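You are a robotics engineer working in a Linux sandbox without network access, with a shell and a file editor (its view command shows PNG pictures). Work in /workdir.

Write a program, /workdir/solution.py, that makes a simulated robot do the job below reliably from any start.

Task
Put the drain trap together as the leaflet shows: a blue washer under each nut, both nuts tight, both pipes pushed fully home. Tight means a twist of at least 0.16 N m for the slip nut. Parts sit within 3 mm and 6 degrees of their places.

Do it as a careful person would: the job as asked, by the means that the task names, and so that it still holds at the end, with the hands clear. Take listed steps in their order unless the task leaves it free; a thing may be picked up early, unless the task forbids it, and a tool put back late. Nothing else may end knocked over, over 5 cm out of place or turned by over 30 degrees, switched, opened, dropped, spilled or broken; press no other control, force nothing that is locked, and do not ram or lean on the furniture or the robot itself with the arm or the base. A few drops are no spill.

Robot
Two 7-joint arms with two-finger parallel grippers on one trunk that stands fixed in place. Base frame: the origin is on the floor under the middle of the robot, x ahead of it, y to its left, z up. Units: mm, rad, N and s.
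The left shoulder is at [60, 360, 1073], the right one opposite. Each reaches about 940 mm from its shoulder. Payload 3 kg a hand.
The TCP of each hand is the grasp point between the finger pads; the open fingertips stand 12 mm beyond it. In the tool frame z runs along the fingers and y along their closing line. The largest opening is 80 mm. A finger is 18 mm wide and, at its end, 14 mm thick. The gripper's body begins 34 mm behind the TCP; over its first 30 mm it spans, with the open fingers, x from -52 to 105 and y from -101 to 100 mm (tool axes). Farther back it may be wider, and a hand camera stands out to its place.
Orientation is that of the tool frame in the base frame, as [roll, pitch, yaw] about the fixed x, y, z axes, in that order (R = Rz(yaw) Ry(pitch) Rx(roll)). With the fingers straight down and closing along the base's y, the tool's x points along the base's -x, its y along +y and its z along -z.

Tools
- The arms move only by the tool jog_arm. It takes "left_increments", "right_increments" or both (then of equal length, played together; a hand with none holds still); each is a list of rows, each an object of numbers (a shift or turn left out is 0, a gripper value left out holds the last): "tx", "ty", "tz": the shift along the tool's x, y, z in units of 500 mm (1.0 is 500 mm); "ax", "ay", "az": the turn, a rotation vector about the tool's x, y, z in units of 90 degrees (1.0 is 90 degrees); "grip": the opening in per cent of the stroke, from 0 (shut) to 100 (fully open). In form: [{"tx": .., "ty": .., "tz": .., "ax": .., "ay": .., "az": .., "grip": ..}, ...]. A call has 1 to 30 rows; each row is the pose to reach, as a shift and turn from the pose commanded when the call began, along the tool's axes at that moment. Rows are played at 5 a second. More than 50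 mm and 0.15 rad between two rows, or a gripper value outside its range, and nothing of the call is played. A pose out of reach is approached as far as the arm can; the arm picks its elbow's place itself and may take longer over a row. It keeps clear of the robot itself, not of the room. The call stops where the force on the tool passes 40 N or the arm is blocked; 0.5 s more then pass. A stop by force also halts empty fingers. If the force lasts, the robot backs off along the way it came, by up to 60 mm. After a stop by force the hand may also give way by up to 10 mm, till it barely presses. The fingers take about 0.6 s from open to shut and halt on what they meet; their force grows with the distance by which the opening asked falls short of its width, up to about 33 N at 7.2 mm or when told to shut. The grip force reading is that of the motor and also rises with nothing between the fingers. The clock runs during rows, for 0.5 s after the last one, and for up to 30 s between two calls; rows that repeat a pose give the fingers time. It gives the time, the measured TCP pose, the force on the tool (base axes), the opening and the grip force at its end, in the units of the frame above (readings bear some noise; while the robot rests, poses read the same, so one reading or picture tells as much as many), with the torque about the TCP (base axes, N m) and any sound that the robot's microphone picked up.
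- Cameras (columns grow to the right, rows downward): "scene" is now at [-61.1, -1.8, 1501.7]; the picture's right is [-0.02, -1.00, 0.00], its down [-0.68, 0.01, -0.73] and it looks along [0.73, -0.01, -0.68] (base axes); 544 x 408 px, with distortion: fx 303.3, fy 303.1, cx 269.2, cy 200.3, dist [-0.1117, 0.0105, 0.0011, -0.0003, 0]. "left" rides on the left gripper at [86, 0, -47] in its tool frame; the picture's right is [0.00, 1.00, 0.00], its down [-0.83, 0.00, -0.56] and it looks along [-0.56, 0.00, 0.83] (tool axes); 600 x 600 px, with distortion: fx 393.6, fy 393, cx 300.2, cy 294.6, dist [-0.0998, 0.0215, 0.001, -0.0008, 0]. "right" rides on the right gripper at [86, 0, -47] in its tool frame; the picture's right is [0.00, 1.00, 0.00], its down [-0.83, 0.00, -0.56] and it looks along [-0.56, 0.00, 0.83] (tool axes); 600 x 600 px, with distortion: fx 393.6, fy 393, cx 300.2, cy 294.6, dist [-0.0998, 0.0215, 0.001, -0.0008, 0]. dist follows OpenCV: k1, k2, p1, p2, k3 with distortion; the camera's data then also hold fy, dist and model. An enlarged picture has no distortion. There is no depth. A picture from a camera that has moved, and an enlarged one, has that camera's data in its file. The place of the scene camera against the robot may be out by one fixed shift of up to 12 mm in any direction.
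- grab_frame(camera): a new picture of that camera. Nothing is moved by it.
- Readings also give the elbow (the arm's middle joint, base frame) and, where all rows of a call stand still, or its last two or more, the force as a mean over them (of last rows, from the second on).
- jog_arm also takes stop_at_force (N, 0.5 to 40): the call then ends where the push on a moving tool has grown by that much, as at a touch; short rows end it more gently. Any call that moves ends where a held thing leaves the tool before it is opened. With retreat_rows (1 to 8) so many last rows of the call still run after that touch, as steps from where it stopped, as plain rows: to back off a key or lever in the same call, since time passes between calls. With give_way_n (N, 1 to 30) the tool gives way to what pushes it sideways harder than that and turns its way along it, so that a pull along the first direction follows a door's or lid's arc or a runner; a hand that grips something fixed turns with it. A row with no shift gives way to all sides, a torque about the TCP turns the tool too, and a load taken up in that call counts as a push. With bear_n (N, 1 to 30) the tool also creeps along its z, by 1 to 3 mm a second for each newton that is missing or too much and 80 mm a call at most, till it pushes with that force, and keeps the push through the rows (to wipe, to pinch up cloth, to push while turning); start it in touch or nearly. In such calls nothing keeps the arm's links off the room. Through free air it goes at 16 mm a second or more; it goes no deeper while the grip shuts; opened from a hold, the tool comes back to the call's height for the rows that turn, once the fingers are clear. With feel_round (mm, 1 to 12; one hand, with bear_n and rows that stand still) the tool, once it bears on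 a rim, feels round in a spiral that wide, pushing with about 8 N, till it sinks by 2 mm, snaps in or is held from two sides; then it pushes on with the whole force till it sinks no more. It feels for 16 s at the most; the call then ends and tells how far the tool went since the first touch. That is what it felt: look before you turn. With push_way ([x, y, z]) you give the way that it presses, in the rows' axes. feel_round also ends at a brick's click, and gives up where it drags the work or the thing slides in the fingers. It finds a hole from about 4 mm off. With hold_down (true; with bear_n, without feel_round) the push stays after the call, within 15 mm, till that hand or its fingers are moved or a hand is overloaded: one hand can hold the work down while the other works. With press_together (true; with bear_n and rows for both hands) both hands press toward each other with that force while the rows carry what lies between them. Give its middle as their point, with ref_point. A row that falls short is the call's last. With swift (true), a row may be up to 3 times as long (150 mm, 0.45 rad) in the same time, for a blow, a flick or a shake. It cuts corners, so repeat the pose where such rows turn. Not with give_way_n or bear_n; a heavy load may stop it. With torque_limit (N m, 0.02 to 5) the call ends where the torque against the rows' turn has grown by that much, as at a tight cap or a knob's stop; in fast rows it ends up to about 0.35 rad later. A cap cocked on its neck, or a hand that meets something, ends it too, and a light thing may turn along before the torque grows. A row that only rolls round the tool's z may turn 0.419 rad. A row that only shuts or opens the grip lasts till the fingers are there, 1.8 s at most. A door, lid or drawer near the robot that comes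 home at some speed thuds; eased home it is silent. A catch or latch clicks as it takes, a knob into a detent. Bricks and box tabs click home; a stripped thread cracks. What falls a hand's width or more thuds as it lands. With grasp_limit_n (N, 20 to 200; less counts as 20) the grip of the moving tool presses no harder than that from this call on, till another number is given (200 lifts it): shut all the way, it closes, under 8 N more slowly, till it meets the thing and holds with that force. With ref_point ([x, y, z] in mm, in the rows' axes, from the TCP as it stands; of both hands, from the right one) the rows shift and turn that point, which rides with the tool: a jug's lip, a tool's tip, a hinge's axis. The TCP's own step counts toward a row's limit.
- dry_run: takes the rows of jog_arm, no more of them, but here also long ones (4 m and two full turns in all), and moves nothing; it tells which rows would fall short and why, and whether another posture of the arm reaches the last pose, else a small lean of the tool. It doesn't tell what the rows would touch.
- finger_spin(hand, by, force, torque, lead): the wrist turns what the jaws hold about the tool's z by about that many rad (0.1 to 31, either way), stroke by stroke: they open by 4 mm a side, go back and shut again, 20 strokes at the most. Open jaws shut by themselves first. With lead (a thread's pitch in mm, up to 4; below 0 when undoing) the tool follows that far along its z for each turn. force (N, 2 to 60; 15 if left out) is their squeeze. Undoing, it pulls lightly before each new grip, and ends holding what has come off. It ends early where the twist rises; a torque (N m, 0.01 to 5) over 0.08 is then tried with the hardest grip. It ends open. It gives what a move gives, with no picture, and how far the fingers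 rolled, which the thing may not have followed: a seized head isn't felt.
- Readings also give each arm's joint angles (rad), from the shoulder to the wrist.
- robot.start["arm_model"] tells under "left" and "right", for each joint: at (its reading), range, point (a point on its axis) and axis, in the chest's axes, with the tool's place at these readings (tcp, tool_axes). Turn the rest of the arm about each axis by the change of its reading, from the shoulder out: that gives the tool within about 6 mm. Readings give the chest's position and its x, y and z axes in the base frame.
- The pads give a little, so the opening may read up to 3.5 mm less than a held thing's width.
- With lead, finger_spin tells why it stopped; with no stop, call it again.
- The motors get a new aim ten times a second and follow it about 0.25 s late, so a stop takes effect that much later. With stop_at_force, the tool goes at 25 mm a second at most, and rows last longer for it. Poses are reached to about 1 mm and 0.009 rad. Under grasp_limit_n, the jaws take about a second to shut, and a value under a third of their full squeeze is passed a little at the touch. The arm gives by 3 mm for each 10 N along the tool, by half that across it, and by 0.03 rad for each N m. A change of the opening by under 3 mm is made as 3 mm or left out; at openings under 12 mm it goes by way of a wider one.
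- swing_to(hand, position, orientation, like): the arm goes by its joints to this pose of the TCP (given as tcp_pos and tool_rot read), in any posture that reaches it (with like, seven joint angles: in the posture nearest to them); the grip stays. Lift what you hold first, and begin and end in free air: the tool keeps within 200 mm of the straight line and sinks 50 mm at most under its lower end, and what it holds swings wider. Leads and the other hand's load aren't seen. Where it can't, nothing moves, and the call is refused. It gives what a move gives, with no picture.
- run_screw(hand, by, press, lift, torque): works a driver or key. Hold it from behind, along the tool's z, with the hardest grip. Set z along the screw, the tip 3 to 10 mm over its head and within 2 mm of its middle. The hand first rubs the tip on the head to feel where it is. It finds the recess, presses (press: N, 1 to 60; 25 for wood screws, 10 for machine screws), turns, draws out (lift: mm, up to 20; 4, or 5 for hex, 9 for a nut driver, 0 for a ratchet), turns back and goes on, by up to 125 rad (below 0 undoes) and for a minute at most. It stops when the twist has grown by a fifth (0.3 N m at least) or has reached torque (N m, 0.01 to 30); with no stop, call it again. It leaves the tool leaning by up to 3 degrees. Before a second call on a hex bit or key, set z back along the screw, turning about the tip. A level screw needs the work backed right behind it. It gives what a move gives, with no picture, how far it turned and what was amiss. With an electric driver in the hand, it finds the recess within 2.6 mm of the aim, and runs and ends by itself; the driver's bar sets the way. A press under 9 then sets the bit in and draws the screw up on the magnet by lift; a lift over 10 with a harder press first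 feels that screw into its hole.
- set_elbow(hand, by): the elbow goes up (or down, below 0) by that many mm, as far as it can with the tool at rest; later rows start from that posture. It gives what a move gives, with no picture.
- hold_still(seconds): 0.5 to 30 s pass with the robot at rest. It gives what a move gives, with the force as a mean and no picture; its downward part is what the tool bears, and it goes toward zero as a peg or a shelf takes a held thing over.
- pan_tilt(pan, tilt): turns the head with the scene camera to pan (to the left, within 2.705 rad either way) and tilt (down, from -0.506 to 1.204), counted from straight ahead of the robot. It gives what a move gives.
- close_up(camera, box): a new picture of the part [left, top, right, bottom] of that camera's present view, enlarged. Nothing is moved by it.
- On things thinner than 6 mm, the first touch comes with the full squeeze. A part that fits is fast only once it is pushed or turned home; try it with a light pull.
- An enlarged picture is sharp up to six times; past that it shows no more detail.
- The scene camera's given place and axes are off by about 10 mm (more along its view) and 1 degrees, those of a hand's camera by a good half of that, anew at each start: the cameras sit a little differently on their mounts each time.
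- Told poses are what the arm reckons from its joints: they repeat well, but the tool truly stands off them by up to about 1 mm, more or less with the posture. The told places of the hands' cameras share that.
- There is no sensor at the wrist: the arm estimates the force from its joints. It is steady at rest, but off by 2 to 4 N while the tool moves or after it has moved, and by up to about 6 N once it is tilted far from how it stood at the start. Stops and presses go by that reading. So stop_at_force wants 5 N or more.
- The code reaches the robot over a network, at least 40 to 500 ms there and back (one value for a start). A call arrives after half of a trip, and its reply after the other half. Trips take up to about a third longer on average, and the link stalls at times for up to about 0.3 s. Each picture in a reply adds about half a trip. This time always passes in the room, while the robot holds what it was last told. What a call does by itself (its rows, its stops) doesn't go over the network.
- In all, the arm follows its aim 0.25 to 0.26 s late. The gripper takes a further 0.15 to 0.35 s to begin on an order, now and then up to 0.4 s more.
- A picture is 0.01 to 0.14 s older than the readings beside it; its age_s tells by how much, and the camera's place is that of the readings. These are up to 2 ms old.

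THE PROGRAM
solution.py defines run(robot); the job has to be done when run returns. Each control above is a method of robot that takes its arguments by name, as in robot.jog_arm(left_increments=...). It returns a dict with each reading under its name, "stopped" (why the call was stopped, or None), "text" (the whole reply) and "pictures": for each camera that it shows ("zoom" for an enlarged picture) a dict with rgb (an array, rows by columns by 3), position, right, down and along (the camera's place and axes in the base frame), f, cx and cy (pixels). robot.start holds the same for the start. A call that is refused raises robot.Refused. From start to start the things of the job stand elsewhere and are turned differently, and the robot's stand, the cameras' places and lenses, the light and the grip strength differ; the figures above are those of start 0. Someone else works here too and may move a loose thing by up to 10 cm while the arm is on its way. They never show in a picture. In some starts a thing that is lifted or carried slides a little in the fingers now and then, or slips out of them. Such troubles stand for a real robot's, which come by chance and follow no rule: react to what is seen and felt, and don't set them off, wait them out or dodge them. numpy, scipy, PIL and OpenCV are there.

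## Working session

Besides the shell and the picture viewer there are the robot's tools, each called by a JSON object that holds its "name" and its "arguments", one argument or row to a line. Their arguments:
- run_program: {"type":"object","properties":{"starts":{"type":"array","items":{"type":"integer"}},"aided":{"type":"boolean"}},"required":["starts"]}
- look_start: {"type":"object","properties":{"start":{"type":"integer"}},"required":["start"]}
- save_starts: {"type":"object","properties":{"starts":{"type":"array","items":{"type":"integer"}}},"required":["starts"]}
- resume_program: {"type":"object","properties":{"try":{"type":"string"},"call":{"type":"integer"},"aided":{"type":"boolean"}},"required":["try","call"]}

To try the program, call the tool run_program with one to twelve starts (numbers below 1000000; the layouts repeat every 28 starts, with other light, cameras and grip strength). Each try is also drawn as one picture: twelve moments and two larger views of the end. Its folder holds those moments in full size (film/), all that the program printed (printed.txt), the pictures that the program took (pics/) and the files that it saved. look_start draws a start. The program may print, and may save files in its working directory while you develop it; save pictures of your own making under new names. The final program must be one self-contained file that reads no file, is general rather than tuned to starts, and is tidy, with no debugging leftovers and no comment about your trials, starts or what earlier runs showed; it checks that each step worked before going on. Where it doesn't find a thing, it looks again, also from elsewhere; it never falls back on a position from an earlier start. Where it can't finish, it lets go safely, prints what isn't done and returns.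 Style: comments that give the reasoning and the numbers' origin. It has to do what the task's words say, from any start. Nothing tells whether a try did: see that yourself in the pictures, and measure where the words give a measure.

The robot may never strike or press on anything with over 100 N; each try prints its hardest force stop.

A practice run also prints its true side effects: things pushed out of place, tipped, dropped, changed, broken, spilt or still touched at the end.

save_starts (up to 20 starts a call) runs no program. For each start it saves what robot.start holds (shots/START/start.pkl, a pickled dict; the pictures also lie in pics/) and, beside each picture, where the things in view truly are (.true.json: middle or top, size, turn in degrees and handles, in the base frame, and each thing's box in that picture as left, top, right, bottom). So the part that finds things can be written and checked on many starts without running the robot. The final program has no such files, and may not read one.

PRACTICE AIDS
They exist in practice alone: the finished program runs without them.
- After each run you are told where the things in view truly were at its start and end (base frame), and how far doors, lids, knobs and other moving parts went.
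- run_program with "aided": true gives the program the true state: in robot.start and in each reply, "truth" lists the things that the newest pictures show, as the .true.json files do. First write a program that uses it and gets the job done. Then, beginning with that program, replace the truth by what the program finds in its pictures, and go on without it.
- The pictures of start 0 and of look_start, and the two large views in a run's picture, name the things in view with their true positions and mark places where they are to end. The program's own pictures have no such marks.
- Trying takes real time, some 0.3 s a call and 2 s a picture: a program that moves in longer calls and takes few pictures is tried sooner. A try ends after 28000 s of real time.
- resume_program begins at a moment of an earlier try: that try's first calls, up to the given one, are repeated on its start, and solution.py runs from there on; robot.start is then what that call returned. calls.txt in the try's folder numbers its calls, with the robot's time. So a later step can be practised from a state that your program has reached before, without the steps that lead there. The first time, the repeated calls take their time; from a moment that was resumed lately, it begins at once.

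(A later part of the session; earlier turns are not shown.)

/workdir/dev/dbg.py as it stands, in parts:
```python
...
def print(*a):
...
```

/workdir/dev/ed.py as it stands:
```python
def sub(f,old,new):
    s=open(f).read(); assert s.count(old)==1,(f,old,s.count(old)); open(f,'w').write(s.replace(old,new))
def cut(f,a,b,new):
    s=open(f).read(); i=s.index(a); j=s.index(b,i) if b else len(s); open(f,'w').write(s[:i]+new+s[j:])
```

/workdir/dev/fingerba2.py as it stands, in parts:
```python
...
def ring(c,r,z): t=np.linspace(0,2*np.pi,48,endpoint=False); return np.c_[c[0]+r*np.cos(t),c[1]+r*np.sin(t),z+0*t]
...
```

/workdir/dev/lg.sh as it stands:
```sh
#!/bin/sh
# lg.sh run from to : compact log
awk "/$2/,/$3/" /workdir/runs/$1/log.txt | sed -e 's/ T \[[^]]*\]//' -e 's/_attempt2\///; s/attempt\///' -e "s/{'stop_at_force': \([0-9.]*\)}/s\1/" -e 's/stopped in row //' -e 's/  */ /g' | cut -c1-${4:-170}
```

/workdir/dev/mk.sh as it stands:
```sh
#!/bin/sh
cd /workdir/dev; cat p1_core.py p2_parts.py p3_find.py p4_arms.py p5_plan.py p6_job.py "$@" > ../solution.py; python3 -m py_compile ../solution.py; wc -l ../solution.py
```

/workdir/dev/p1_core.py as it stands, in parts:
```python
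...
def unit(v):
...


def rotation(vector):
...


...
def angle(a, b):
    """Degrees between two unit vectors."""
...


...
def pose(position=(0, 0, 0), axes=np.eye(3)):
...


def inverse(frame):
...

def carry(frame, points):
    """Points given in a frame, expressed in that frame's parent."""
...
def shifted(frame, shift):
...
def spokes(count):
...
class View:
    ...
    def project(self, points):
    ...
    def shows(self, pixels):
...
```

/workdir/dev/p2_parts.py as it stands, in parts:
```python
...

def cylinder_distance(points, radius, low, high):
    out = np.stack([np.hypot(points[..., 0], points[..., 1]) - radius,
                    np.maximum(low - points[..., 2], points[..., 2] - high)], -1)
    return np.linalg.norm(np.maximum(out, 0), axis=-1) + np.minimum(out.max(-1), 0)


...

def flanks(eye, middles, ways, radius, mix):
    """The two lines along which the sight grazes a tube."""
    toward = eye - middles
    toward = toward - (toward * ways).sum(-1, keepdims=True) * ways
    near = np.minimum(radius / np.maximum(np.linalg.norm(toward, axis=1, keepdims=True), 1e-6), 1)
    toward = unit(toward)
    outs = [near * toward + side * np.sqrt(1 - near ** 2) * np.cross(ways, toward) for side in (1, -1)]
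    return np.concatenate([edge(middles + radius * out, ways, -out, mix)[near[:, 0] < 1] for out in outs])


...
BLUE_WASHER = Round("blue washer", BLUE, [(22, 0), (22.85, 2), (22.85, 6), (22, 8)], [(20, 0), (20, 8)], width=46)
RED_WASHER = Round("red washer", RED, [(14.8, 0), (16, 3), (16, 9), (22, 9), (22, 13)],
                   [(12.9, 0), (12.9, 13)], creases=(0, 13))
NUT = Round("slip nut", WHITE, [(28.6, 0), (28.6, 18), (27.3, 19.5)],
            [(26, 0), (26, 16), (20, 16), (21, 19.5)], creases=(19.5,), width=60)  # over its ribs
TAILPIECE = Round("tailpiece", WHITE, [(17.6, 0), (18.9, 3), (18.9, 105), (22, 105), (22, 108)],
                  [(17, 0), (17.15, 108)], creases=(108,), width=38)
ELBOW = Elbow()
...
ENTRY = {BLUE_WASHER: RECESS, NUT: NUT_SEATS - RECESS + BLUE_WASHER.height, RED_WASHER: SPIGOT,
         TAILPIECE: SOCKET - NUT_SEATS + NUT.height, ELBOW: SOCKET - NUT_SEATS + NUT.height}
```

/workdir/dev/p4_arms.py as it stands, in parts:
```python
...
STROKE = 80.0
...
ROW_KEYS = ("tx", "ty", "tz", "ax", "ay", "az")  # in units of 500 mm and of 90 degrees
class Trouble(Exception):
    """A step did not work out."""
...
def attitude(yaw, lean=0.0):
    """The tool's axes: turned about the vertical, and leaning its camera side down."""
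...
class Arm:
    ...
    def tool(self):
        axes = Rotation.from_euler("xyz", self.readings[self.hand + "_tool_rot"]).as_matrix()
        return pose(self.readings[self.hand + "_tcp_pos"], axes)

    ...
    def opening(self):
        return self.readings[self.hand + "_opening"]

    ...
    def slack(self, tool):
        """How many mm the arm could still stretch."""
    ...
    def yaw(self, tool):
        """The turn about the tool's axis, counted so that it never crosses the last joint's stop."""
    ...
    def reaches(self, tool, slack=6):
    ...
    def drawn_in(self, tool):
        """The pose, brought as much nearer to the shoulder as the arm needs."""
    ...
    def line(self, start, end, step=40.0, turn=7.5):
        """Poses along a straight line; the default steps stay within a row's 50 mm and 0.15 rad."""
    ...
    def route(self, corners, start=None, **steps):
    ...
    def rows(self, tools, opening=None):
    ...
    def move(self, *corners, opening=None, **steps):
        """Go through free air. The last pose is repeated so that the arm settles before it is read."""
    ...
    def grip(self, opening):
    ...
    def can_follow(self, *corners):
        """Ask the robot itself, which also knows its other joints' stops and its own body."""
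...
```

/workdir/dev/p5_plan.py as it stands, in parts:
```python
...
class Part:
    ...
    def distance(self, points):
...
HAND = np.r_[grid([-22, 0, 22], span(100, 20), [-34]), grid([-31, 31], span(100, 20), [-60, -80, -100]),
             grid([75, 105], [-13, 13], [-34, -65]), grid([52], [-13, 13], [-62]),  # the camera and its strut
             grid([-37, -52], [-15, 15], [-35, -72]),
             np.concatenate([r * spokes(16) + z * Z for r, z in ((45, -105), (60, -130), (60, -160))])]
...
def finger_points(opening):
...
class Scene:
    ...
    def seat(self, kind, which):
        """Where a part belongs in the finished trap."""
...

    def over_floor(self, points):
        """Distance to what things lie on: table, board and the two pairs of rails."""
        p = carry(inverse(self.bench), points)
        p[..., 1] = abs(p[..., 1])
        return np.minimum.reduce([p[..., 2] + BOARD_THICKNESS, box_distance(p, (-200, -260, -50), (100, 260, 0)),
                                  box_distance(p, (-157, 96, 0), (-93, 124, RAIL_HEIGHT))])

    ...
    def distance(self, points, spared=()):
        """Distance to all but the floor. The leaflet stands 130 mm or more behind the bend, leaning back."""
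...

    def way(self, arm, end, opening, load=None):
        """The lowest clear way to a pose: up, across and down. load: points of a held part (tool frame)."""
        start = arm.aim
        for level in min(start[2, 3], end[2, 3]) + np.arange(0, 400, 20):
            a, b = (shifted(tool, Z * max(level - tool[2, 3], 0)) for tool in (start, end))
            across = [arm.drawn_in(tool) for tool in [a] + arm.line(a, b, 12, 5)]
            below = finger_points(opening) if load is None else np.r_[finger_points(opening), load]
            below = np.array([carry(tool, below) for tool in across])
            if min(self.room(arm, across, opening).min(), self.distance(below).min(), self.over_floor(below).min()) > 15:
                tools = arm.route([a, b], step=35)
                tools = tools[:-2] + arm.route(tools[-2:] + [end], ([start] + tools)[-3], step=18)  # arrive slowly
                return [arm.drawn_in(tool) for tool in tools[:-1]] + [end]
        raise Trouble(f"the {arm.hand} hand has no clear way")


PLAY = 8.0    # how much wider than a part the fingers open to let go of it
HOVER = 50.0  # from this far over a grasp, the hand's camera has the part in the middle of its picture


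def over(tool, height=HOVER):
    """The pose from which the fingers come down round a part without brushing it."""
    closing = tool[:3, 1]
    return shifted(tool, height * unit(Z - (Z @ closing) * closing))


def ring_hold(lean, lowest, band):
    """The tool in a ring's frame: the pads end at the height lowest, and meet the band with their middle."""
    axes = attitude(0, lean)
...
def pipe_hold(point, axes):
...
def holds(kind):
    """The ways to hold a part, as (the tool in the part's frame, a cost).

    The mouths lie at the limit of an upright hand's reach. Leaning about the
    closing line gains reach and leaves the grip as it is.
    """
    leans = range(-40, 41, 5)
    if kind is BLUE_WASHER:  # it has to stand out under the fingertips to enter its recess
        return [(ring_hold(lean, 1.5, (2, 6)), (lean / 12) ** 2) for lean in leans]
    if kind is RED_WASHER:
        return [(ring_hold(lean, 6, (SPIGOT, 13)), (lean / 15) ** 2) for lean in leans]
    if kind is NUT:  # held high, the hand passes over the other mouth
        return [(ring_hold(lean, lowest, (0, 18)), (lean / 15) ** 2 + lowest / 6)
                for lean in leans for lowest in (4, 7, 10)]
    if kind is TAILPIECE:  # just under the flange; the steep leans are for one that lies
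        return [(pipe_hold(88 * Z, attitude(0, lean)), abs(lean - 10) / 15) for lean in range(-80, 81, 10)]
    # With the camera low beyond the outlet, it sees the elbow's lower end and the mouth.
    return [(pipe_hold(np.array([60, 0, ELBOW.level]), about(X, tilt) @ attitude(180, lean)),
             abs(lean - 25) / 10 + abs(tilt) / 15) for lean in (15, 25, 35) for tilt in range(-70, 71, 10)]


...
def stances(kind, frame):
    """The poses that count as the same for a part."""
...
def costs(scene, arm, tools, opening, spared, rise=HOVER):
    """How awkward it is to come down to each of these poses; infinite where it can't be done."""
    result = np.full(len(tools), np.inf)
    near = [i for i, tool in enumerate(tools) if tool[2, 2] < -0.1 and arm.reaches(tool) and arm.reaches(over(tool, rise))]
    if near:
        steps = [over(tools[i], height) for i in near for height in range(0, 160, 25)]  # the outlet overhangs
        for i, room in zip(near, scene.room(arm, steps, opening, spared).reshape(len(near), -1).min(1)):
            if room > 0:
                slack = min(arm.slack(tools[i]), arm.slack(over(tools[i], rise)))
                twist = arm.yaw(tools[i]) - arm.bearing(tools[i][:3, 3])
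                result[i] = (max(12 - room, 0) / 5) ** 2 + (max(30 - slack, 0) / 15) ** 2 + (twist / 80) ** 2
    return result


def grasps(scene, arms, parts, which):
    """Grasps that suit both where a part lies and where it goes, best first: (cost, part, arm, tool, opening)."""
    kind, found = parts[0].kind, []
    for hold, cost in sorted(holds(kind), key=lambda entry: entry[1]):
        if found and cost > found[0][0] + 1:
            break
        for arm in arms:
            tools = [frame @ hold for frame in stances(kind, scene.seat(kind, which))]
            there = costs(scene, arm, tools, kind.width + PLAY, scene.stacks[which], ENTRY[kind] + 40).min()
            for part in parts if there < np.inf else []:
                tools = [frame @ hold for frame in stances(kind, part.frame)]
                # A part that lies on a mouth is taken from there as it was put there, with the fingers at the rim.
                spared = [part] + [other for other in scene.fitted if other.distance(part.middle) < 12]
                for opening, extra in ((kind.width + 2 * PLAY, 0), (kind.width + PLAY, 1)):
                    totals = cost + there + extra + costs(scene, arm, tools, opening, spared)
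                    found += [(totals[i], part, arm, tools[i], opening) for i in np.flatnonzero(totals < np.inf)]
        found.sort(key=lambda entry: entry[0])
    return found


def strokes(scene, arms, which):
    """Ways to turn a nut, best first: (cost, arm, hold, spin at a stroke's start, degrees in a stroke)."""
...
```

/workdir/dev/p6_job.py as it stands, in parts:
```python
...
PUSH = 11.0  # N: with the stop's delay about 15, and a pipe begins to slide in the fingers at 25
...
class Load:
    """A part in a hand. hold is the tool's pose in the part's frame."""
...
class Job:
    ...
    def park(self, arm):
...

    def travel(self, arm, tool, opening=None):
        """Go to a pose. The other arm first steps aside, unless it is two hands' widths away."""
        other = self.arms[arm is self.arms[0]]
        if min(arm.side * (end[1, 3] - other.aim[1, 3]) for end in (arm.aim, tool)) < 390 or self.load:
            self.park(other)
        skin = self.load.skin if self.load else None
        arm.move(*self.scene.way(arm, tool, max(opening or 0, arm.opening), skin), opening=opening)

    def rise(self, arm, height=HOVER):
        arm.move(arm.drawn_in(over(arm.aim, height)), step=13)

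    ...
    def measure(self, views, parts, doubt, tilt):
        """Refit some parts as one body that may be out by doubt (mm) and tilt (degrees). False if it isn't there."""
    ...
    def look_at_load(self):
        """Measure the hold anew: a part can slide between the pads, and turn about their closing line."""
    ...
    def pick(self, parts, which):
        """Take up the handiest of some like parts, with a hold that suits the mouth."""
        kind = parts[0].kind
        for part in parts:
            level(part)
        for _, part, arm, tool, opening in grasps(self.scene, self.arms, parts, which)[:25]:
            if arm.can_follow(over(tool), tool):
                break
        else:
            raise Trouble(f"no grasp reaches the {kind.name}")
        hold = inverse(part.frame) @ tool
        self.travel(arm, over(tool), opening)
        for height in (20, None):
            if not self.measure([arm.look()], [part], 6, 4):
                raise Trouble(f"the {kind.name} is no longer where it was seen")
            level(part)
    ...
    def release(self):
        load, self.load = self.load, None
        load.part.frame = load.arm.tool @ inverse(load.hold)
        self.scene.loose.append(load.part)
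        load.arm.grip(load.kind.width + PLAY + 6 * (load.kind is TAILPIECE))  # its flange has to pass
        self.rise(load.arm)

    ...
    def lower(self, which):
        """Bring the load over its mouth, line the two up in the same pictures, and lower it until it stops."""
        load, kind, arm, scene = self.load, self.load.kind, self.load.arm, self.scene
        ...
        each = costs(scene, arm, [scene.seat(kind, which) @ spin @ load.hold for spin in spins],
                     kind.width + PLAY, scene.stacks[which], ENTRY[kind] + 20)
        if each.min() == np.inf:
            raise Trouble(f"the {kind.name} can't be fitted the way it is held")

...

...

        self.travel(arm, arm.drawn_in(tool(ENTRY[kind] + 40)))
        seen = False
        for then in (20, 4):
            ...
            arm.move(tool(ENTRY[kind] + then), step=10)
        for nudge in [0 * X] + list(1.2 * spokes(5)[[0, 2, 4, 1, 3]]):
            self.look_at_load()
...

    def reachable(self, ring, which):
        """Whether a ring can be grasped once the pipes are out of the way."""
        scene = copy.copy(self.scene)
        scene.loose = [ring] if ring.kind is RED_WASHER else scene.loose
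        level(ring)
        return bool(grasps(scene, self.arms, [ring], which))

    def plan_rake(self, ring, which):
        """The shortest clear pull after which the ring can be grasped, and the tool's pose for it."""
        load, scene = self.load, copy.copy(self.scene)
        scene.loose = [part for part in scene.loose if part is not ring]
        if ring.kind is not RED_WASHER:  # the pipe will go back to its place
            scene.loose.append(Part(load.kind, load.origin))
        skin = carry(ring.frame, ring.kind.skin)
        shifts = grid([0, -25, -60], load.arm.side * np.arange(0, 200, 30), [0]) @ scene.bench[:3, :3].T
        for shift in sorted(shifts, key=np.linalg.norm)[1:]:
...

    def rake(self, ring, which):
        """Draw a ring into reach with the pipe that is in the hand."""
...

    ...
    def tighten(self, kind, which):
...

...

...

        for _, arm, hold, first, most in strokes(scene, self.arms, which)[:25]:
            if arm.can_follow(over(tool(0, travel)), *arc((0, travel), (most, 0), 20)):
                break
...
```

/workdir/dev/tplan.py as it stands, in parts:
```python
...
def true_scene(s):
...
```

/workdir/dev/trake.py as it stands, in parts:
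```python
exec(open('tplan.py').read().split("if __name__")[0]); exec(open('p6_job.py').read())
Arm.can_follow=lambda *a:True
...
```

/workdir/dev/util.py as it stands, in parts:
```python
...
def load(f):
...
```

View /workdir/pics/m.png

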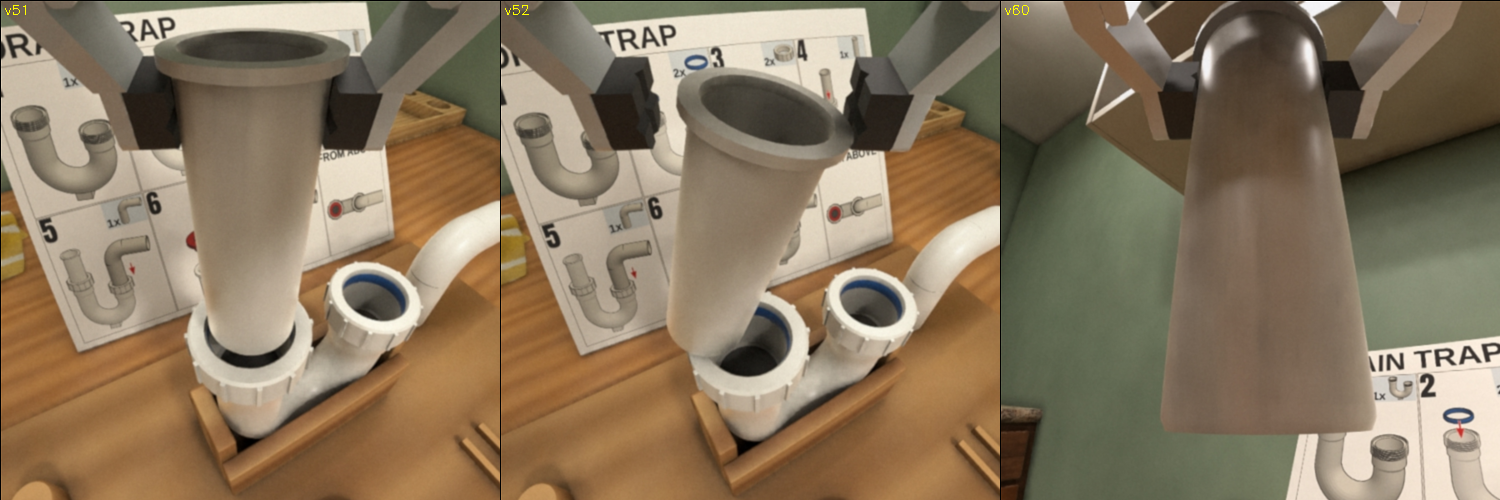

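```bash
cd /workdir/dev; ./lg.sh 019_start22 "STEP.*fit tailpiece" "SEAT" | grep -v "TRUE slip" | head -50; echo; grep -B8 -A1 "no longer" ../runs/019_start17/log.txt | cut -c1-200; grep -A9 find_parts ../runs/019_start17/log.txt | grep nut; for s in 2 6; do ./lg.sh 019_start$s "STEP.*fit red" "PRINT" | head; done
```

```text
STEP 159 fit tailpiece high real 555
 161 347.7 pick/travel/park/move r [460.4, -430.7, 1113.3] y0.1 t0.1 F [2.0, 2.6, -2.7] E [-4.9, -340.0, 1391.9] o 80.0 0.1 
 162 352.7 fit/pick/travel/move l [765.5, 80.8, 899.4] y-17.6 t20.0 F [0.7, -1.3, 0.1] E [311.0, 271.0, 1262.2] o 53.8 0.1 
 fit 58 view 42 tailpiece [767.82 83.98 757.52] d [0.04 1.4 0.41] axis [-0.02 0.03] yaw 2.8 share 0.93
 164 354.4 fit/pick/move l [766.4, 84.6, 868.8] y-17.6 t20.0 F [0.6, -1.0, 0.6] E [320.0, 268.0, 1248.0] o 53.8 0.0 
 fit 59 view 43 tailpiece [767.78 84.25 757.46] d [-0.03 0.24 -0.06] axis [-0.03 0.03] yaw 2.8 share 0.93
 166 356.3 fit/pick/feel l s7.0 [766.9, 84.8, 848.8] y-17.6 t20.0 F [0.4, -2.2, 0.5] E [327.0, 266.1, 1237.0] o 53.8 0.1 
 167 357.7 fit/pick/grip l [766.9, 84.8, 848.7] y-17.6 t20.0 F [0.4, -2.2, 0.3] E [327.0, 266.1, 1237.0] o 37.1 43.4 
 168 359.2 fit/pick/rise/move l [767.0, 84.3, 898.6] y-17.6 t20.0 F [1.4, -1.5, -1.3] E [312.0, 272.0, 1261.0] o 37.1 43.6 
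 TRUE flanged tailpiece [776.0, 80.0, 856.0] yaw 82.0 tilt 10 [799.0, 914.0]
 fit 60 view 44 tailpiece [772.99 84.34 805.6 ] d [ 5.15 0.57 -1.76] axis [-0.72 -1.42] yaw 2.8 share 0.30
 fit 61 view 44 tailpiece [784.72 78.56 802.27] d [16.88 -5.21 -5.09] axis [-9.17 2.95] yaw 3.1 share 0.85
PRINT the tailpiece can't be fitted the way it is held
 170 364.8 let_go/rise/move l [766.7, 84.9, 948.7] y-17.5 t20.0 F [0.8, -0.5, -1.6] E [297.1, 278.1, 1281.9] o 37.1 43.9 
 TRUE flanged tailpiece [776.0, 81.0, 906.0] yaw 82.0 tilt 10 [849.0, 964.0]
 171 366.8 let_go/put_back/travel/move l [765.7, 84.4, 905.6] y-18.0 t10.3 F [0.4, -2.1, 0.0] E [319.0, 270.9, 1250.0] o 37.1 43.8 
 TRUE flanged tailpiece [768.0, 83.0, 862.0] yaw 82.0 tilt 0 [808.0, 916.0]
 172 371.2 let_go/put_back/feel l s7.0 [766.2, 84.7, 855.4] y-18.0 t10.4 F [0.5, -1.3, 3.4] E [332.0, 266.0, 1226.9] o 37.1 43.7 
 TRUE flanged tailpiece [769.0, 83.0, 812.0] yaw 82.0 tilt 0 [758.0, 866.0]
 173 372.4 let_go/put_back/release/grip l [766.4, 84.8, 853.3] y-18.0 t10.4 F [1.2, -0.5, 0.6] E [333.0, 265.9, 1226.1] o 51.9 0.1 
 TRUE flanged tailpiece [769.0, 82.0, 812.0] yaw 81.0 tilt 0 [758.0, 866.0]
 174 373.9 put_back/release/rise/move l [765.6, 84.7, 903.9] y-18.0 t10.4 F [-0.2, -1.3, -0.3] E [320.0, 271.1, 1250.0] o 51.9 0.1 
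 175 374.9 let_go/grip l [765.7, 84.7, 903.8] y-18.0 t10.4 F [-0.3, -1.3, -0.4] E [320.0, 271.1, 1250.0] o 62.0 0.1 
 176 376.4 let_go/rise/move l [765.3, 85.6, 953.7] y-18.0 t10.4 F [1.5, -0.9, -0.9] E [308.1, 275.2, 1268.0] o 62.0 0.0 
 177 379.8 survey/travel/move l [623.3, 116.2, 1136.7] y-15.3 t0.1 F [0.9, -0.6, -0.6] E [185.2, 311.1, 1370.9] o 80.0 0.1 
 179 382.9 survey/travel/move r [623.2, -285.4, 1136.4] y15.0 t0.1 F [-2.1, 0.0, 0.2] E [149.0, -349.9, 1387.2] o 80.0 0.0 
 181 386.3 survey/travel/move l [763.0, 203.8, 1097.0] y-70.2 t0.1 F [-0.2, -0.7, -0.5] E [297.0, 320.2, 1294.1] o 80.0 0.1 
 183 389.5 survey/travel/move r [763.7, -375.2, 1097.5] y70.3 t0.2 F [-0.6, 1.4, -0.6] E [282.0, -384.0, 1311.0] o 80.0 0.1 
find_parts [45, 46, 47, 48] 7s
 red washer [ 578.84 -108.98 753.85] [-0.65 0.01 0.76]
 outlet elbow [ 813.13 -277.84 826.14] [ 0. -0.06 1. ]
 tailpiece [768.44 82.68 811.66] [ 0.01 -0. 1. ]
 186 400.9 fit/pick/travel/move l [767.5, 81.8, 899.0] y-17.3 t20.2 F [0.3, -1.5, -0.4] E [308.1, 259.9, 1260.8] o 53.8 0.0 
 fit 62 view 49 tailpiece [768.48 83.18 757.72] d [0.04 0.49 0.06] axis [-0.03 0.07] yaw 2.9 share 0.92
 188 402.6 fit/pick/move l [767.2, 83.3, 869.3] y-17.3 t20.2 F [-0.3, -2.0, 0.4] E [316.0, 257.0, 1246.8] o 53.8 0.1 
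 fit 63 view 50 tailpiece [768.81 83.29 757.74] d [0.36 0.05 0.02] axis [-0.07 0.08] yaw 2.9 share 0.97
 190 404.5 fit/pick/feel l s7.0 [767.6, 84.2, 849.1] y-17.3 t20.2 F [0.7, -2.2, 0.1] E [323.2, 254.9, 1237.0] o 53.8 0.0 
 191 405.7 fit/pick/grip l [767.6, 84.1, 849.0] y-17.3 t20.2 F [0.6, -2.4, 0.1] E [323.2, 254.9, 1237.0] o 37.1 44.4 
 192 407.2 fit/pick/rise/move l [767.7, 84.0, 899.0] y-17.3 t20.2 F [0.8, -0.7, -1.3] E [307.9, 262.0, 1260.9] o 37.1 44.5 
 TRUE flanged tailpiece [769.0, 82.0, 862.0] yaw 81.0 tilt 0 [808.0, 916.0]
 fit 64 view 51 tailpiece [769.01 83.47 807.35] d [ 0.16 0.21 -0.39] axis [-0.12 -0. ] yaw 2.9 share 0.78
 fit 65 view 51 tailpiece [769.01 83.47 807.35] d [ 0.16 0.21 -0.39] axis [-0.12 -0. ] yaw 2.9 share 0.78
 194 414.6 lower/travel/park/move r [460.5, -430.2, 1113.2] y0.3 t0.0 F [1.0, 1.7, -0.6] E [-2.0, -324.8, 1392.1] o 80.0 0.1 
 195 417.5 fit/lower/travel/move l [790.8, -39.0, 1045.4] y-30.1 t20.1 F [-0.5, -0.4, -1.6] E [314.9, 228.9, 1228.9] o 37.1 44.4 
 TRUE flanged tailpiece [792.0, -41.0, 1009.0] yaw 69.0 tilt 0 [954.0, 1063.0]
 fit 66 view 52 tailpiece [791.77 -39.86 953.71] d [ 0.06 0. -0.04] axis [0.14 0.12] yaw -9.9 share 0.86
 fit 67 view 52 tailpiece [791.77 -39.86 953.71] d [ 0.06 0. -0.04] axis [0.14 0.12] yaw -9.9 share 0.86
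 fit 68 view 52 mouth+blue_washer+slip_nut [793.86 -39.24 905.65] d [1.25 0.91 0.5 ] axis [0. 0.] yaw 0.1 share 0.69
 197 419.3 fit/lower/move l [792.8, -38.5, 1025.9] y-30.1 t20.1 F [0.3, -1.3, 0.1] E [317.2, 228.8, 1225.1] o 37.1 43.6 
 TRUE flanged tailpiece [793.0, -40.0, 989.0] yaw 69.0 tilt 0 [935.0, 1043.0]

    fit 25 view 21 blue_washer [794.01  60.69 901.83] d [-0.05 -0.8  -3.31] axis [-0.34  0.21] yaw 9.8 share 0.85
SEAT True blue washer high [ 0.55  0.23 -0.69] tilt 0.4
STEP 54 fit slip nut low real 209
  56 118.9 pick/travel/park/move l  [460.0, 429.9, 1111.8] y-0.2 t0.2 F [0.1, -0.5, 0.8] T [0.1, 0.04, 0.04] E [-8.0, 357.0, 1392.1] o 79.9 0.0  
  57 123.3 fit/pick/travel/move r  [726.8, -199.7, 822.0] y13.7 t9.6 F [-0.2, -0.6, 1.0] T [0.22, 0.26, -0.11] E [316.1, -295.1, 1265.0] o 76.0 0.1  
      TRUE slip nut [680.0, -181.0, 768.0] yaw 126.0 tilt 0 [758.0, 777.0]
      TRUE steel brush cup [853.0, -610.0, 782.0] yaw 0.0 tilt 0 [740.0, 825.0]
    fit 26 view 22 slip_nut [ 723.15 -199.22  754.73] d [-6.14 -1.28 -3.38] axis [ 3.15 -1.96] yaw -6.2 share 0.04
PRINT the slip nut is no longer where it was seen
  59 124.7 _attempt2/attempt/let_go/grip r  [726.7, -199.8, 822.1] y13.7 t9.6 F [-0.2, -0.6, 1.1] T [0.22, 0.26, -0.1] E [316.1, -295.1, 1265.0] o 79.9 0.1  
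     slip nut [582.94 224.68 762.89] [-0.49  0.01  0.87]
     slip nut [ 729.29 -197.94  767.86] [-0.01 -0.    1.  ]
     slip nut [583.07 224.54 763.42] [-0.49 -0.    0.87]
     slip nut [ 679.41 -181.07  767.45] [ 0.02 -0.01  1.  ]
    fit 27 view 27 slip_nut [ 679.32 -180.94  756.96] d [-0.1   0.12 -0.74] axis [0.01 0.01] yaw -0.4 share 0.98
    fit 28 view 28 slip_nut [ 679.19 -181.14  756.71] d [-0.13 -0.2  -0.25] axis [0.19 0.08] yaw -0.4 share 0.95
STEP 226 fit red washer high real 771
PRINT no grasp reaches the red washer
STEP 209 fit red washer high real 632
PRINT no grasp reaches the red washer
```

```bash
cd /workdir/dev; python3 - <<'E'
exec(open('/workdir/dev/ed.py').read())
cut('p5_plan.py','    def way(self','PLAY = 8.0','''    def way(self, arm, end, opening, load=None):
        """The lowest clear way to a pose: up, across and down. load: points of a held part (tool frame)."""
        below = finger_points(opening) if load is None else np.r_[finger_points(opening), load]

        def room(tools):
            tools = [arm.drawn_in(tool) for tool in tools]
            points = np.array([carry(tool, below) for tool in tools])
            return min(self.room(arm, tools, opening).min(), self.distance(points).min(), self.over_floor(points).min())

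        def in_the_open(tool):
            """The nearest pose on the same level that has nothing above it; the outlet overhangs."""
            for shift in [0 * X] + [far * way for far in (25, 50, 80, 120) for way in spokes(12)]:
                out = shifted(tool, shift)
                if (arm.reaches(out, 0) or not shift.any()) and room(arm.route([out, shifted(out, 180 * Z)], tool, step=20)) > 2:
                    return out
            return tool

        first, last = in_the_open(arm.aim), in_the_open(end)
        for level in min(first[2, 3], last[2, 3]) + np.arange(0, 400, 20):
            a, b = (shifted(tool, Z * max(level - tool[2, 3], 0)) for tool in (first, last))
            if room([a] + arm.line(a, b, 12, 5)) > 15:
                tools = arm.route([first, a, b], step=35) + arm.route([last, end], b, step=18)  # arrive slowly
                return [arm.drawn_in(tool) for tool in tools[:-1]] + [end]
        raise Trouble(f"the {arm.hand} hand has no clear way")


''')
sub('p5_plan.py','''for height in range(0, 160, 25)]  # the outlet overhangs
        for i, room in zip(near, scene.room(arm, steps, opening, spared).reshape(len(near), -1).min(1)):
            if room > 0:
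''','''for height in range(0, 160, 25)]
        for i, rooms in zip(near, scene.room(arm, steps, opening, spared).reshape(len(near), -1)):
            room, roofed = rooms[:3].min(), rooms.min() < 2  # under a roof the hand has to come in from the side
            if room > 0:
''')
sub('p5_plan.py','''(twist / 80) ** 2
''','''(twist / 80) ** 2 + 2 * roofed
''')
sub('p5_plan.py','''best first: (cost, part, arm, tool, opening)."""''','''best first.

    Each is (cost, part, arm, the tool there, the tool at the mouth, opening).
    """''')
sub('p5_plan.py','''            tools = [frame @ hold for frame in stances(kind, scene.seat(kind, which))]
            there = costs(scene, arm, tools, kind.width + PLAY, scene.stacks[which], ENTRY[kind] + 40).min()
            for part in parts if there < np.inf else []:''','''            goals = [frame @ hold for frame in stances(kind, scene.seat(kind, which))]
            there = costs(scene, arm, goals, kind.width + PLAY, scene.stacks[which], ENTRY[kind] + 40)
            there, goal = there.min(), goals[there.argmin()]
            for part in parts if there < np.inf else []:''')
sub('p5_plan.py','tools[i], opening) for i','tools[i], goal, opening) for i')
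sub('p5_plan.py','pipe_hold(88 * Z, attitude(0, lean)), abs(lean - 10) / 15) for lean in range(-80, 81, 10)]','pipe_hold(85 * Z, attitude(0, lean)), (lean / 25 - 0.6) ** 2) for lean in range(-80, 81, 10)]')
sub('p5_plan.py','''    def over_floor(self''','''    def when_due(self, ring):
        """The scene around a ring when its turn comes: the red washer's comes when both pipes are in."""
        scene = copy.copy(self)
        scene.loose = [part for part in self.loose if part is not ring]
        if ring.kind is RED_WASHER:
            scene.loose, scene.stacks = [], {which: self.stacks[which] + [Part(kind, self.seat(kind, which))]
                                             for kind, which in ((ELBOW, "low"), (TAILPIECE, "high"))}
        return scene

    def over_floor(self''')
cut('p6_job.py','    def travel(self','    def rise','''    def make_room(self, arm, tool):
        """The other arm steps aside, unless it is two hands' widths away."""
        other = self.arms[arm is self.arms[0]]
        if min(arm.side * (end[1, 3] - other.aim[1, 3]) for end in (arm.aim, tool)) < 390 or self.load:
            self.park(other)

    def can_reach(self, arm, *tools):
        for tool in tools:
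            self.make_room(arm, tool)
        return arm.can_follow(*tools)

    def travel(self, arm, tool, opening=None):
        self.make_room(arm, tool)
        skin = self.load.skin if self.load else None
        arm.move(*self.scene.way(arm, tool, max(opening or 0, arm.opening), skin), opening=opening)

''')
sub('p6_job.py','''        for _, part, arm, tool, opening in grasps(self.scene, self.arms, parts, which)[:25]:
            if arm.can_follow(over(tool), tool):
''','''        for _, part, arm, tool, goal, opening in grasps(self.scene, self.arms, parts, which)[:40]:
            if self.can_reach(arm, over(tool), tool, over(tool), shifted(goal, (ENTRY[kind] + 20) * Z), goal):
''')
sub('p6_job.py','''        load.arm.grip(load.kind.width + PLAY + 6 * (load.kind is TAILPIECE))  # its flange has to pass
''','''        for opening in np.minimum(load.kind.width + PLAY * np.array([4, 3, 2, 1]), STROKE):  # a flange may catch
            if self.scene.room(load.arm, [over(load.arm.aim, 3)], opening, [load.part])[0] > 0:
                break
        load.arm.grip(opening)
''')
sub('p6_job.py','''scene.stacks[which], ENTRY[kind] + 20)
        if each''','''scene.stacks[which], ENTRY[kind] + 4)
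        if each''')
cut('p6_job.py','        seen = False','        for nudge','''        doubts = 0
        for then in (20, 4):
            view, base = self.look_at_load(), scene.base(kind, which)
            if view.shows(view.project(carry(base[-1].frame, base[-1].kind.skin[-12:]))).mean() > 0.5:
                doubts += not self.measure([view], base, 5, 2 * (kind is RED_WASHER))
            if doubts == 2:
                raise Trouble(f"the {which} mouth does not look as it should")
            arm.move(arm.drawn_in(tool(ENTRY[kind] + then)), step=10)
''')
cut('p6_job.py','    def reachable','    def plan_rake','''    def reachable(self, ring, which):
        level(ring)
        return bool(grasps(self.scene.when_due(ring), self.arms, [ring], which))

''')
sub('p6_job.py','''        load, scene = self.load, copy.copy(self.scene)
        scene.loose = [part for part in scene.loose if part is not ring]
''','''        load, scene = self.load, self.scene.when_due(ring)
''')
sub('p6_job.py','np.arange(0, 200, 30)','np.arange(0, 250, 30)')
sub('p6_job.py','if arm.can_follow(over(tool(0, travel)),','if self.can_reach(arm, over(tool(0, travel)),')
E
./mk.sh dbg.py; cat tplan.py trake.py
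```

```text
1625 ../solution.py
import sys,time
for f in('p1_core','p2_parts','p3_find','p4_arms','p5_plan','util'): exec(open(f+'.py').read())
NAME={'slip washer':BLUE_WASHER,'slip nut':NUT,'flange washer':RED_WASHER,'flanged tailpiece':TAILPIECE,'outlet elbow':ELBOW}
class R: pass
def true_scene(s):
    L={}
    for c in ('scene','left','right'):
        for t in json.load(open(f'../shots/{s}/pics/000_{c}.true.json'))['things']: L[(t['name'],tuple(t['centre']))]=t
    y0=[15,65,65,15,115,65,-85,65,115,-35,15,15,-35,65,15,15,-85,15,65,115,-85,15,-85,15,115,15,15,65][s]
    sc=Scene(pose([793,y0,758]))
    for t in L.values():
        k=NAME.get(t['name'])
        if k in(None,ELBOW,BLUE_WASHER): continue
        A=about(Y,-t['tilt']) if k is not TAILPIECE else about(X,-t['tilt'])
        sc.loose.append(Part(k,pose(np.array(t['centre'])+[0,0,.3]-A@k.middle,A)))
    sc.loose+=[Part(ELBOW,pose([813,y0-159,758],about(Z,-90)@about(Y,3)))]+[Part(BLUE_WASHER,pose([668,y0+d,766])) for d in(-110,110)]
    r=R(); r.start=pickle.load(open(f'../shots/{s}/start.pkl','rb')); rd=dict(r.start)
    return sc,[Arm(r,rd,h) for h in HANDS]
if __name__=='__main__':
  for s in map(int,sys.argv[1:]):
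    sc,arms=true_scene(s); t0=time.time(); line=f'{s:2d}'
    for kind,which,rise in((BLUE_WASHER,'low',45),(BLUE_WASHER,'high',45),(NUT,'low',55),(NUT,'high',55),(TAILPIECE,'high',75),(ELBOW,'low',75),(RED_WASHER,'high',50)):
        G=[(g[0],p) for p in sc.loose if p.kind is kind for g in [grasps(sc,arms,p,sc.seat(kind,which),sc.stacks[which],rise)] if g]
        if G:
            (c,a,tool,o),p=min(G,key=lambda e:e[0][0]); line+=f' | {a.hand[0]} {c:.0f} y{a.yaw(tool):.0f} l{angle(tool[:3,2],-Z):.0f}'
        else: line+=' | NONE'; p=[p for p in sc.loose if p.kind is kind][0]
        sc.loose.remove(p); p.frame=sc.seat(kind,which); sc.stacks[which].append(p)
        if kind is NUT:
            c,a,h,sp,d=strokes(sc,arms,which)[0]; line+=f' [{a.hand[0]} {c:.0f} y{(sp+90)%360-180} d{d} l{angle(h[:3,2],-Z):.0f} z{h[2,3]:.0f}]'
    print(line,f'{time.time()-t0:.0f}s',flush=True)
exec(open('tplan.py').read().split("if __name__")[0]); exec(open('p6_job.py').read())
Arm.can_follow=lambda *a:True
for s in (1,2,27,21):
  for k,w in ((TAILPIECE,'high'),(ELBOW,'low'))[:1+(s!=21)]:
    sc,arms=true_scene(s); t0=time.time(); J=Job(arms[0].robot); J.scene=sc
    ring=max([p for p in sc.loose if p.kind in(NUT,RED_WASHER)],key=lambda p:p.middle[0]); rod=[p for p in sc.loose if p.kind is k][0]
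    for w2 in('low','high'):
        for k2 in(BLUE_WASHER,NUT): sc.stacks[w2].append(Part(k2,sc.seat(k2,w2)))
    if k is ELBOW: sc.stacks['high'].append(Part(TAILPIECE,sc.seat(TAILPIECE,'high'))); sc.loose=[ring,rod]
    _,_,a,tool,o=grasps(sc,arms,[rod],w)[0]; sc.loose.remove(rod)
    J.load=Load(rod,a); J.load.hold=inverse(rod.frame)@tool
    t,sh=J.plan_rake(ring,'high')
    print(s,k.name,sh,round(time.time()-t0),end=' ')
    if t is not None: print(a.hand,'axis',(t@inverse(J.load.hold))[:3,2],'tool',t[:3,3],t[:3,2],round(a.yaw(t)),'slack',round(a.slack(t)),sc.room(a,[t],38),end='')
    print()
```

```bash
cd /workdir/dev; cat > tsim.py <<'E'
# kinematic rehearsal of the planner: no pictures, no physics
exec(open('tplan.py').read().split("if __name__")[0]); exec(open('p6_job.py').read())
import builtins
LOG=[]
def _play(self,rows,**k):
    v=np.array([rows[-1][key] for key in ROW_KEYS]); J=self.job
    for r in rows:
        u=np.array([r[key] for key in ROW_KEYS]); t=self.aim@pose(500*u[:3],rotation(np.pi/2*u[3:]))
        h=min(J.scene.distance(carry(t,HAND)).min(),J.scene.over_floor(carry(t,HAND)).min())
        if h<1: LOG.append('HIT %.0f %s'%(h,t[:3,3])); break
        if self.slack(t)<-1: LOG.append('FAR %s'%t[:3,3]); break
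    self.aim=self.aim@pose(500*v[:3],rotation(np.pi/2*v[3:]))
    self.readings[self.hand+'_tcp_pos']=self.aim[:3,3]; self.readings[self.hand+'_tool_rot']=Rotation.from_matrix(self.aim[:3,:3]).as_euler('xyz')
    if 'grip' in rows[-1]: self.readings[self.hand+'_opening']=rows[-1]['grip']*.8
Arm.play=_play; Arm.can_follow=lambda *a:True
class V:
    def project(s,p): return p
    def shows(s,p): return np.ones(len(p))
Arm.look=lambda s:V()
def _feel(self,tool,force,step=3):
    import traceback
    who=traceback.extract_stack()[-2].name; L=self.job.load
    if who=='lower': tool=shifted(tool,Z*(12+7*(L.kind is NUT)+1.5*(L.kind is BLUE_WASHER)+3*(L.kind is RED_WASHER)))
    if who=='rake' and force==PUSH:
        d=(tool-self.aim)[:3,3]; LOG.append('rake %s'%d.round()); self.job.ring.frame=shifted(self.job.ring.frame,d-3*unit(d))
    self.move(tool); return who=='lower'
Arm.feel=_feel
Load.held=True
def _lal(self):
    L=self.load; L.part.frame=L.arm.tool@inverse(L.hold); L.arm.readings[L.arm.hand+'_opening']=L.kind.width-1; return V()
Job.look_at_load=_lal; Job.measure=lambda *a:True; Job.survey=lambda *a:None
def search(view,model,frames,*a): return frames[len(frames)//2]
_rake=Job.rake
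def _rk(self,ring,which): self.ring=ring; return _rake(self,ring,which)
Job.rake=_rk
def _tight(self,kind,which):
    if not strokes(self.scene,self.arms,which): raise Trouble('no strokes')
    self.scene.stacks[which][-1].frame=self.scene.seat(kind,which)
Job.tighten=_tight
_L=Load.__init__
def _li(self,part,arm): _L(self,part,arm); LOG.append(f'{part.kind.name[0]}{arm.hand[0]}y{arm.yaw(arm.tool):.0f}t{angle(arm.tool[:3,2],-Z):.0f}/{angle(self.hold[:3,2],-Z):.0f}')
Load.__init__=_li
def rehearse(s,change=None):
    sc,arms=true_scene(s); t0=time.time(); J=Job(arms[0].robot); J.scene=sc; LOG.clear(); J.robot.Refused=KeyError
    for a in J.arms: a.job=J
    try:
        while J.todo:
            if change: change(J)
            a,k,w=J.todo[0]; getattr(J,a)(k,w); J.todo.pop(0)
    except Trouble as e: LOG.append('FAIL '+str(e))
    print(s,' '.join(LOG),'%.0fs'%(time.time()-t0),flush=True)
if __name__=='__main__':
    for s in map(int,sys.argv[1:]): rehearse(s)
E
(OMP_NUM_THREADS=1 python3 tsim.py 2 6 1 27 21 10 16 0 3 4 5 7 8 9 > /tmp/a.txt 2>&1 &); OMP_NUM_THREADS=1 python3 tsim.py 11 12 13 14 15 17 18 19 20 22 23 24 25 26; sleep 45; cat /tmp/a.txt
```

```text
11 bry20t5/5 bly-40t5/5 sry50t10/10 sry10t20/20 tly-60t20/20 ory90t18/15 rly-30t10/10 FAIL the red washer does not sit right at the high mouth 39s
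12 bry20t5/5 bly-30t10/10 sry10t10/10 sly-20t10/10 tly-10t20/20 ory90t18/15 rly-30t15/15 FAIL the red washer does not sit right at the high mouth 41s
13 bly-20t10/10 bly-30t0/0 sly-20t10/10 sry40t25/25 tly0t20/20 ory91t21/18 rly0t5/5 FAIL the red washer does not sit right at the high mouth 39s
14 bry20t5/5 bly-40t5/5 sry10t10/10 sly-10t5/5 tly-20t20/20 ory90t18/15 rly-30t10/10 FAIL the red washer does not sit right at the high mouth 43s
15 bry40t10/10 bly-30t5/5 sry10t10/10 sly-10t5/5 tly0t20/20 ory90t18/15 rly-30t10/10 FAIL the red washer does not sit right at the high mouth 42s
17 bry20t5/5 bly-20t5/5 sry10t10/10 sly-51t33/5 tly-0t20/20 ory90t18/15 rly-161t31/10 FAIL the red washer does not sit right at the high mouth 67s
18 bly-20t10/10 bly-30t0/0 sly-10t10/10 sly-30t15/15 tly-20t20/20 ory91t21/18 rly-30t5/5 FAIL the red washer does not sit right at the high mouth 41s
19 bly-30t5/5 bly-10t0/0 sly0t5/5 sly-30t10/10 tly0t20/20 ory91t21/18 rly-20t5/5 FAIL the red washer does not sit right at the high mouth 39s
20 bry30t0/0 bry20t5/5 sry40t0/0 sry10t10/10 tly-10t20/20 ory90t18/15 rry20t10/10 FAIL the red washer does not sit right at the high mouth 40s
22 bry30t0/0 bry20t5/5 sry40t0/0 sry10t10/10 tly-20t20/20 ory90t18/15 rry161t33/10 FAIL the red washer does not sit right at the high mouth 54s
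23 bry20t5/5 bly-20t5/5 sry51t33/5 sry10t20/20 tly-10t20/20 ory90t18/15 rly0t15/15 FAIL the red washer does not sit right at the high mouth 70s
24 bly-30t5/5 bly-10t0/0 sly-10t5/5 sly-20t10/10 tly0t20/20 ory91t21/18 rly-20t0/0 FAIL the red washer does not sit right at the high mouth 35s
Still running in the background as job /tmp/bash_jobs.1000/3eae846a0fb8 (pid 3314).
```

```bash
cat /tmp/a.txt; pkill -f tsim.py; cd /workdir/dev; sed -i 's/+3\*(L.kind is RED_WASHER)//' tsim.py; OMP_NUM_THREADS=1 python3 -m cProfile -s cumtime tsim.py 3 | head -40
```

```text
2 bly-20t10/10 bly-30t0/0 sly-10t10/10 sly0t20/20 tly30t10/10 ory91t21/18 rake [   0. -195.    0.] rry20t25/25 FAIL the red washer does not sit right at the high mouth 91s
6 bry30t0/0 bry20t5/5 sry40t29/0 sry0t15/15 tly-10t20/20 ory90t18/15 rry20t15/15 FAIL the red washer does not sit right at the high mouth 40s
1 bly-30t10/10 bly-20t10/10 sly10t10/10 sly-30t20/20 tly-10t20/20 ory91t21/18 rake [   0. -165.    0.] rry20t25/25 FAIL the red washer does not sit right at the high mouth 96s
27 bly-30t10/10 bly-30t0/0 sly-10t10/10 sly-30t15/15 tly-10t20/20 ory91t21/18 rake [   0. -165.    0.] rry20t25/25 FAIL the red washer does not sit right at the high mouth 74s
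21 bry20t5/5 bly-20t5/5 sry10t20/20 tly0t20/20 rake [ 0. 75.  0.] sly10t20/20 tly0t20/20 ory90t18/15 rly-10t10/10 FAIL the red washer does not sit right at the high mouth 77s
10 bry20t5/5 bly-20t5/5 sry10t10/10 sly-51t34/5 tly87t30/60 ory90t18/15 rly-50t10/10 FAIL the red washer does not sit right at the high mouth 55s
16 bry20t0/0 bry-20t5/5 sry10t0/0 sry51t31/5 tly87t30/60 ory90t18/15 rry40t10/10 FAIL the red washer does not sit right at the high mouth 42s
0 bry20t5/5 bly-20t5/5 sry0t10/10 sly-10t5/5 tly-10t20/20 ory90t18/15 rly-10t10/10 FAIL the red washer does not sit right at the high mouth 41s
3 bry20t5/5 bly-20t5/5 sry20t10/10 sly-10t5/5 tly-10t20/20 ory90t18/15 rly-30t10/10 FAIL the red washer does not sit right at the high mouth 38s
4 bly-30t5/5 bly-10t0/0 sly-10t5/5 sly10t5/5 tly0t20/20 ory91t21/18 rly-30t0/0 FAIL the red washer does not sit right at the high mouth 39s
5 bly-20t10/10 bly-30t0/0 sry20t15/15 sly-40t31/0 tly-10t20/20 ory91t21/18 rly-20t5/5 FAIL the red washer does not sit right at the high mouth 45s
7 bly-20t10/10 bly30t0/0 sly-10t10/10 sly-20t0/0 tly-10t20/20 ory91t21/18 rly-161t39/5 FAIL the red washer does not sit right at the high mouth 43s
3 bry20t5/5 bly-20t5/5 sry20t10/10 sly-10t5/5 tly-10t20/20 ory90t18/15 rly-30t10/10 41s
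         12139377 function calls (12117485 primitive calls) in 41.774 seconds

   Ordered by: cumulative time

   ncalls  tottime  percall  cumtime  percall filename:lineno(function)
    385/1    0.023    0.000   41.776   41.776 {built-in method builtins.exec}
        1    0.000    0.000   41.776   41.776 tsim.py:1(<module>)
        1    0.000    0.000   41.314   41.314 tsim.py:43(rehearse)
     1029    0.188    0.000   38.178    0.037 <string>:208(costs)
        7    0.000    0.000   34.127    4.875 <string>:291(fit)
       13    0.057    0.004   31.685    2.437 <string>:223(grasps)
      795    0.078    0.000   30.964    0.039 <string>:113(room)
     3041    0.272    0.000   25.804    0.008 <string>:107(distance)
     1590    0.040    0.000   23.112    0.015 <string>:121(free)
        7    0.002    0.000   19.225    2.746 <string>:145(pick)
    42342    3.721    0.000   17.931    0.000 <string>:7(cylinder_distance)
   469644   17.805    0.000   17.805    0.000 {method 'reduce' of 'numpy.ufunc' objects}
     3153    0.517    0.000   17.360    0.006 <string>:99(from_trap)
    26771    0.050    0.000   15.551    0.001 <string>:14(distance)
        6    0.001    0.000   13.691    2.282 <string>:246(reachable)
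    54735    0.051    0.000   11.669    0.000 {method 'max' of 'numpy.ndarray' objects}
    54735    0.028    0.000   11.618    0.000 _methods.py:41(_amax)
       84    0.000    0.000   11.105    0.132 {built-in method builtins.any}
        8    0.000    0.000   11.105    1.388 <string>:299(<genexpr>)
    23812    0.048    0.000    9.935    0.000 <string>:58(distance)
   468280    2.507    0.000    8.448    0.000 _linalg.py:2623(norm)
        2    0.000    0.000    6.794    3.397 tsim.py:36(_tight)
        2    0.023    0.012    6.794    3.397 <string>:247(strokes)
    12388    1.517    0.000    6.004    0.000 <string>:13(box_distance)
    38998    0.320    0.000    4.345    0.000 <string>:86(yaw)
    40298    0.153    0.000    4.034    0.000 <string>:36(bringing)
    43037    0.044    0.000    4.008    0.000 <string>:96(reaches)
     3041    0.051    0.000    3.579    0.001 <string>:92(over_floor)
   214628    3.509    0.000    3.548    0.000 <string>:54(carry)
     2959    0.507    0.000    3.274    0.001 <string>:103(distance)
    27318    0.034    0.000    3.035    0.000 <string>:92(roll)
        2    0.000    0.000    2.586    1.293 tsim.py:34(_rk)
        2    0.000    0.000    2.586    1.293 <string>:266(rake)
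   304782    0.792    0.000    2.453    0.000 <string>:15(unit)
```

```bash
cd /workdir/dev; python3 - <<'E'
exec(open('/workdir/dev/ed.py').read())
cut('p2_parts.py','def cylinder_distance','def flanks','''def beyond(*excesses):
    """The distance to a body, from how far points lie beyond its faces; below 0 inside."""
    return np.sqrt(sum(np.maximum(e, 0) ** 2 for e in excesses)) + np.minimum(np.maximum.reduce(excesses), 0)


def cylinder_distance(points, radius, low, high):
    x, y, z = np.moveaxis(points, -1, 0)
    return beyond(np.sqrt(x * x + y * y) - radius, np.maximum(low - z, z - high))


def box_distance(points, low, high):
    return beyond(*(np.maximum(a - p, p - b) for p, a, b in zip(np.moveaxis(points, -1, 0), low, high)))


''')
s=open('p6_job.py').read()
i=s.index('    def plan_rake'); j=s.index('    def rake')
s=s[:i]+s[i:j].replace('beyond','pull')+s[j:]; open('p6_job.py','w').write(s)
E
OMP_NUM_THREADS=1 python3 tsim.py 3; ./mk.sh dbg.py
```

```text
3 bry20t5/5 bly-20t5/5 sry20t10/10 sly-10t5/5 tly-10t20/20 ory90t18/15 rly-30t10/10 17s
1628 ../solution.py
```

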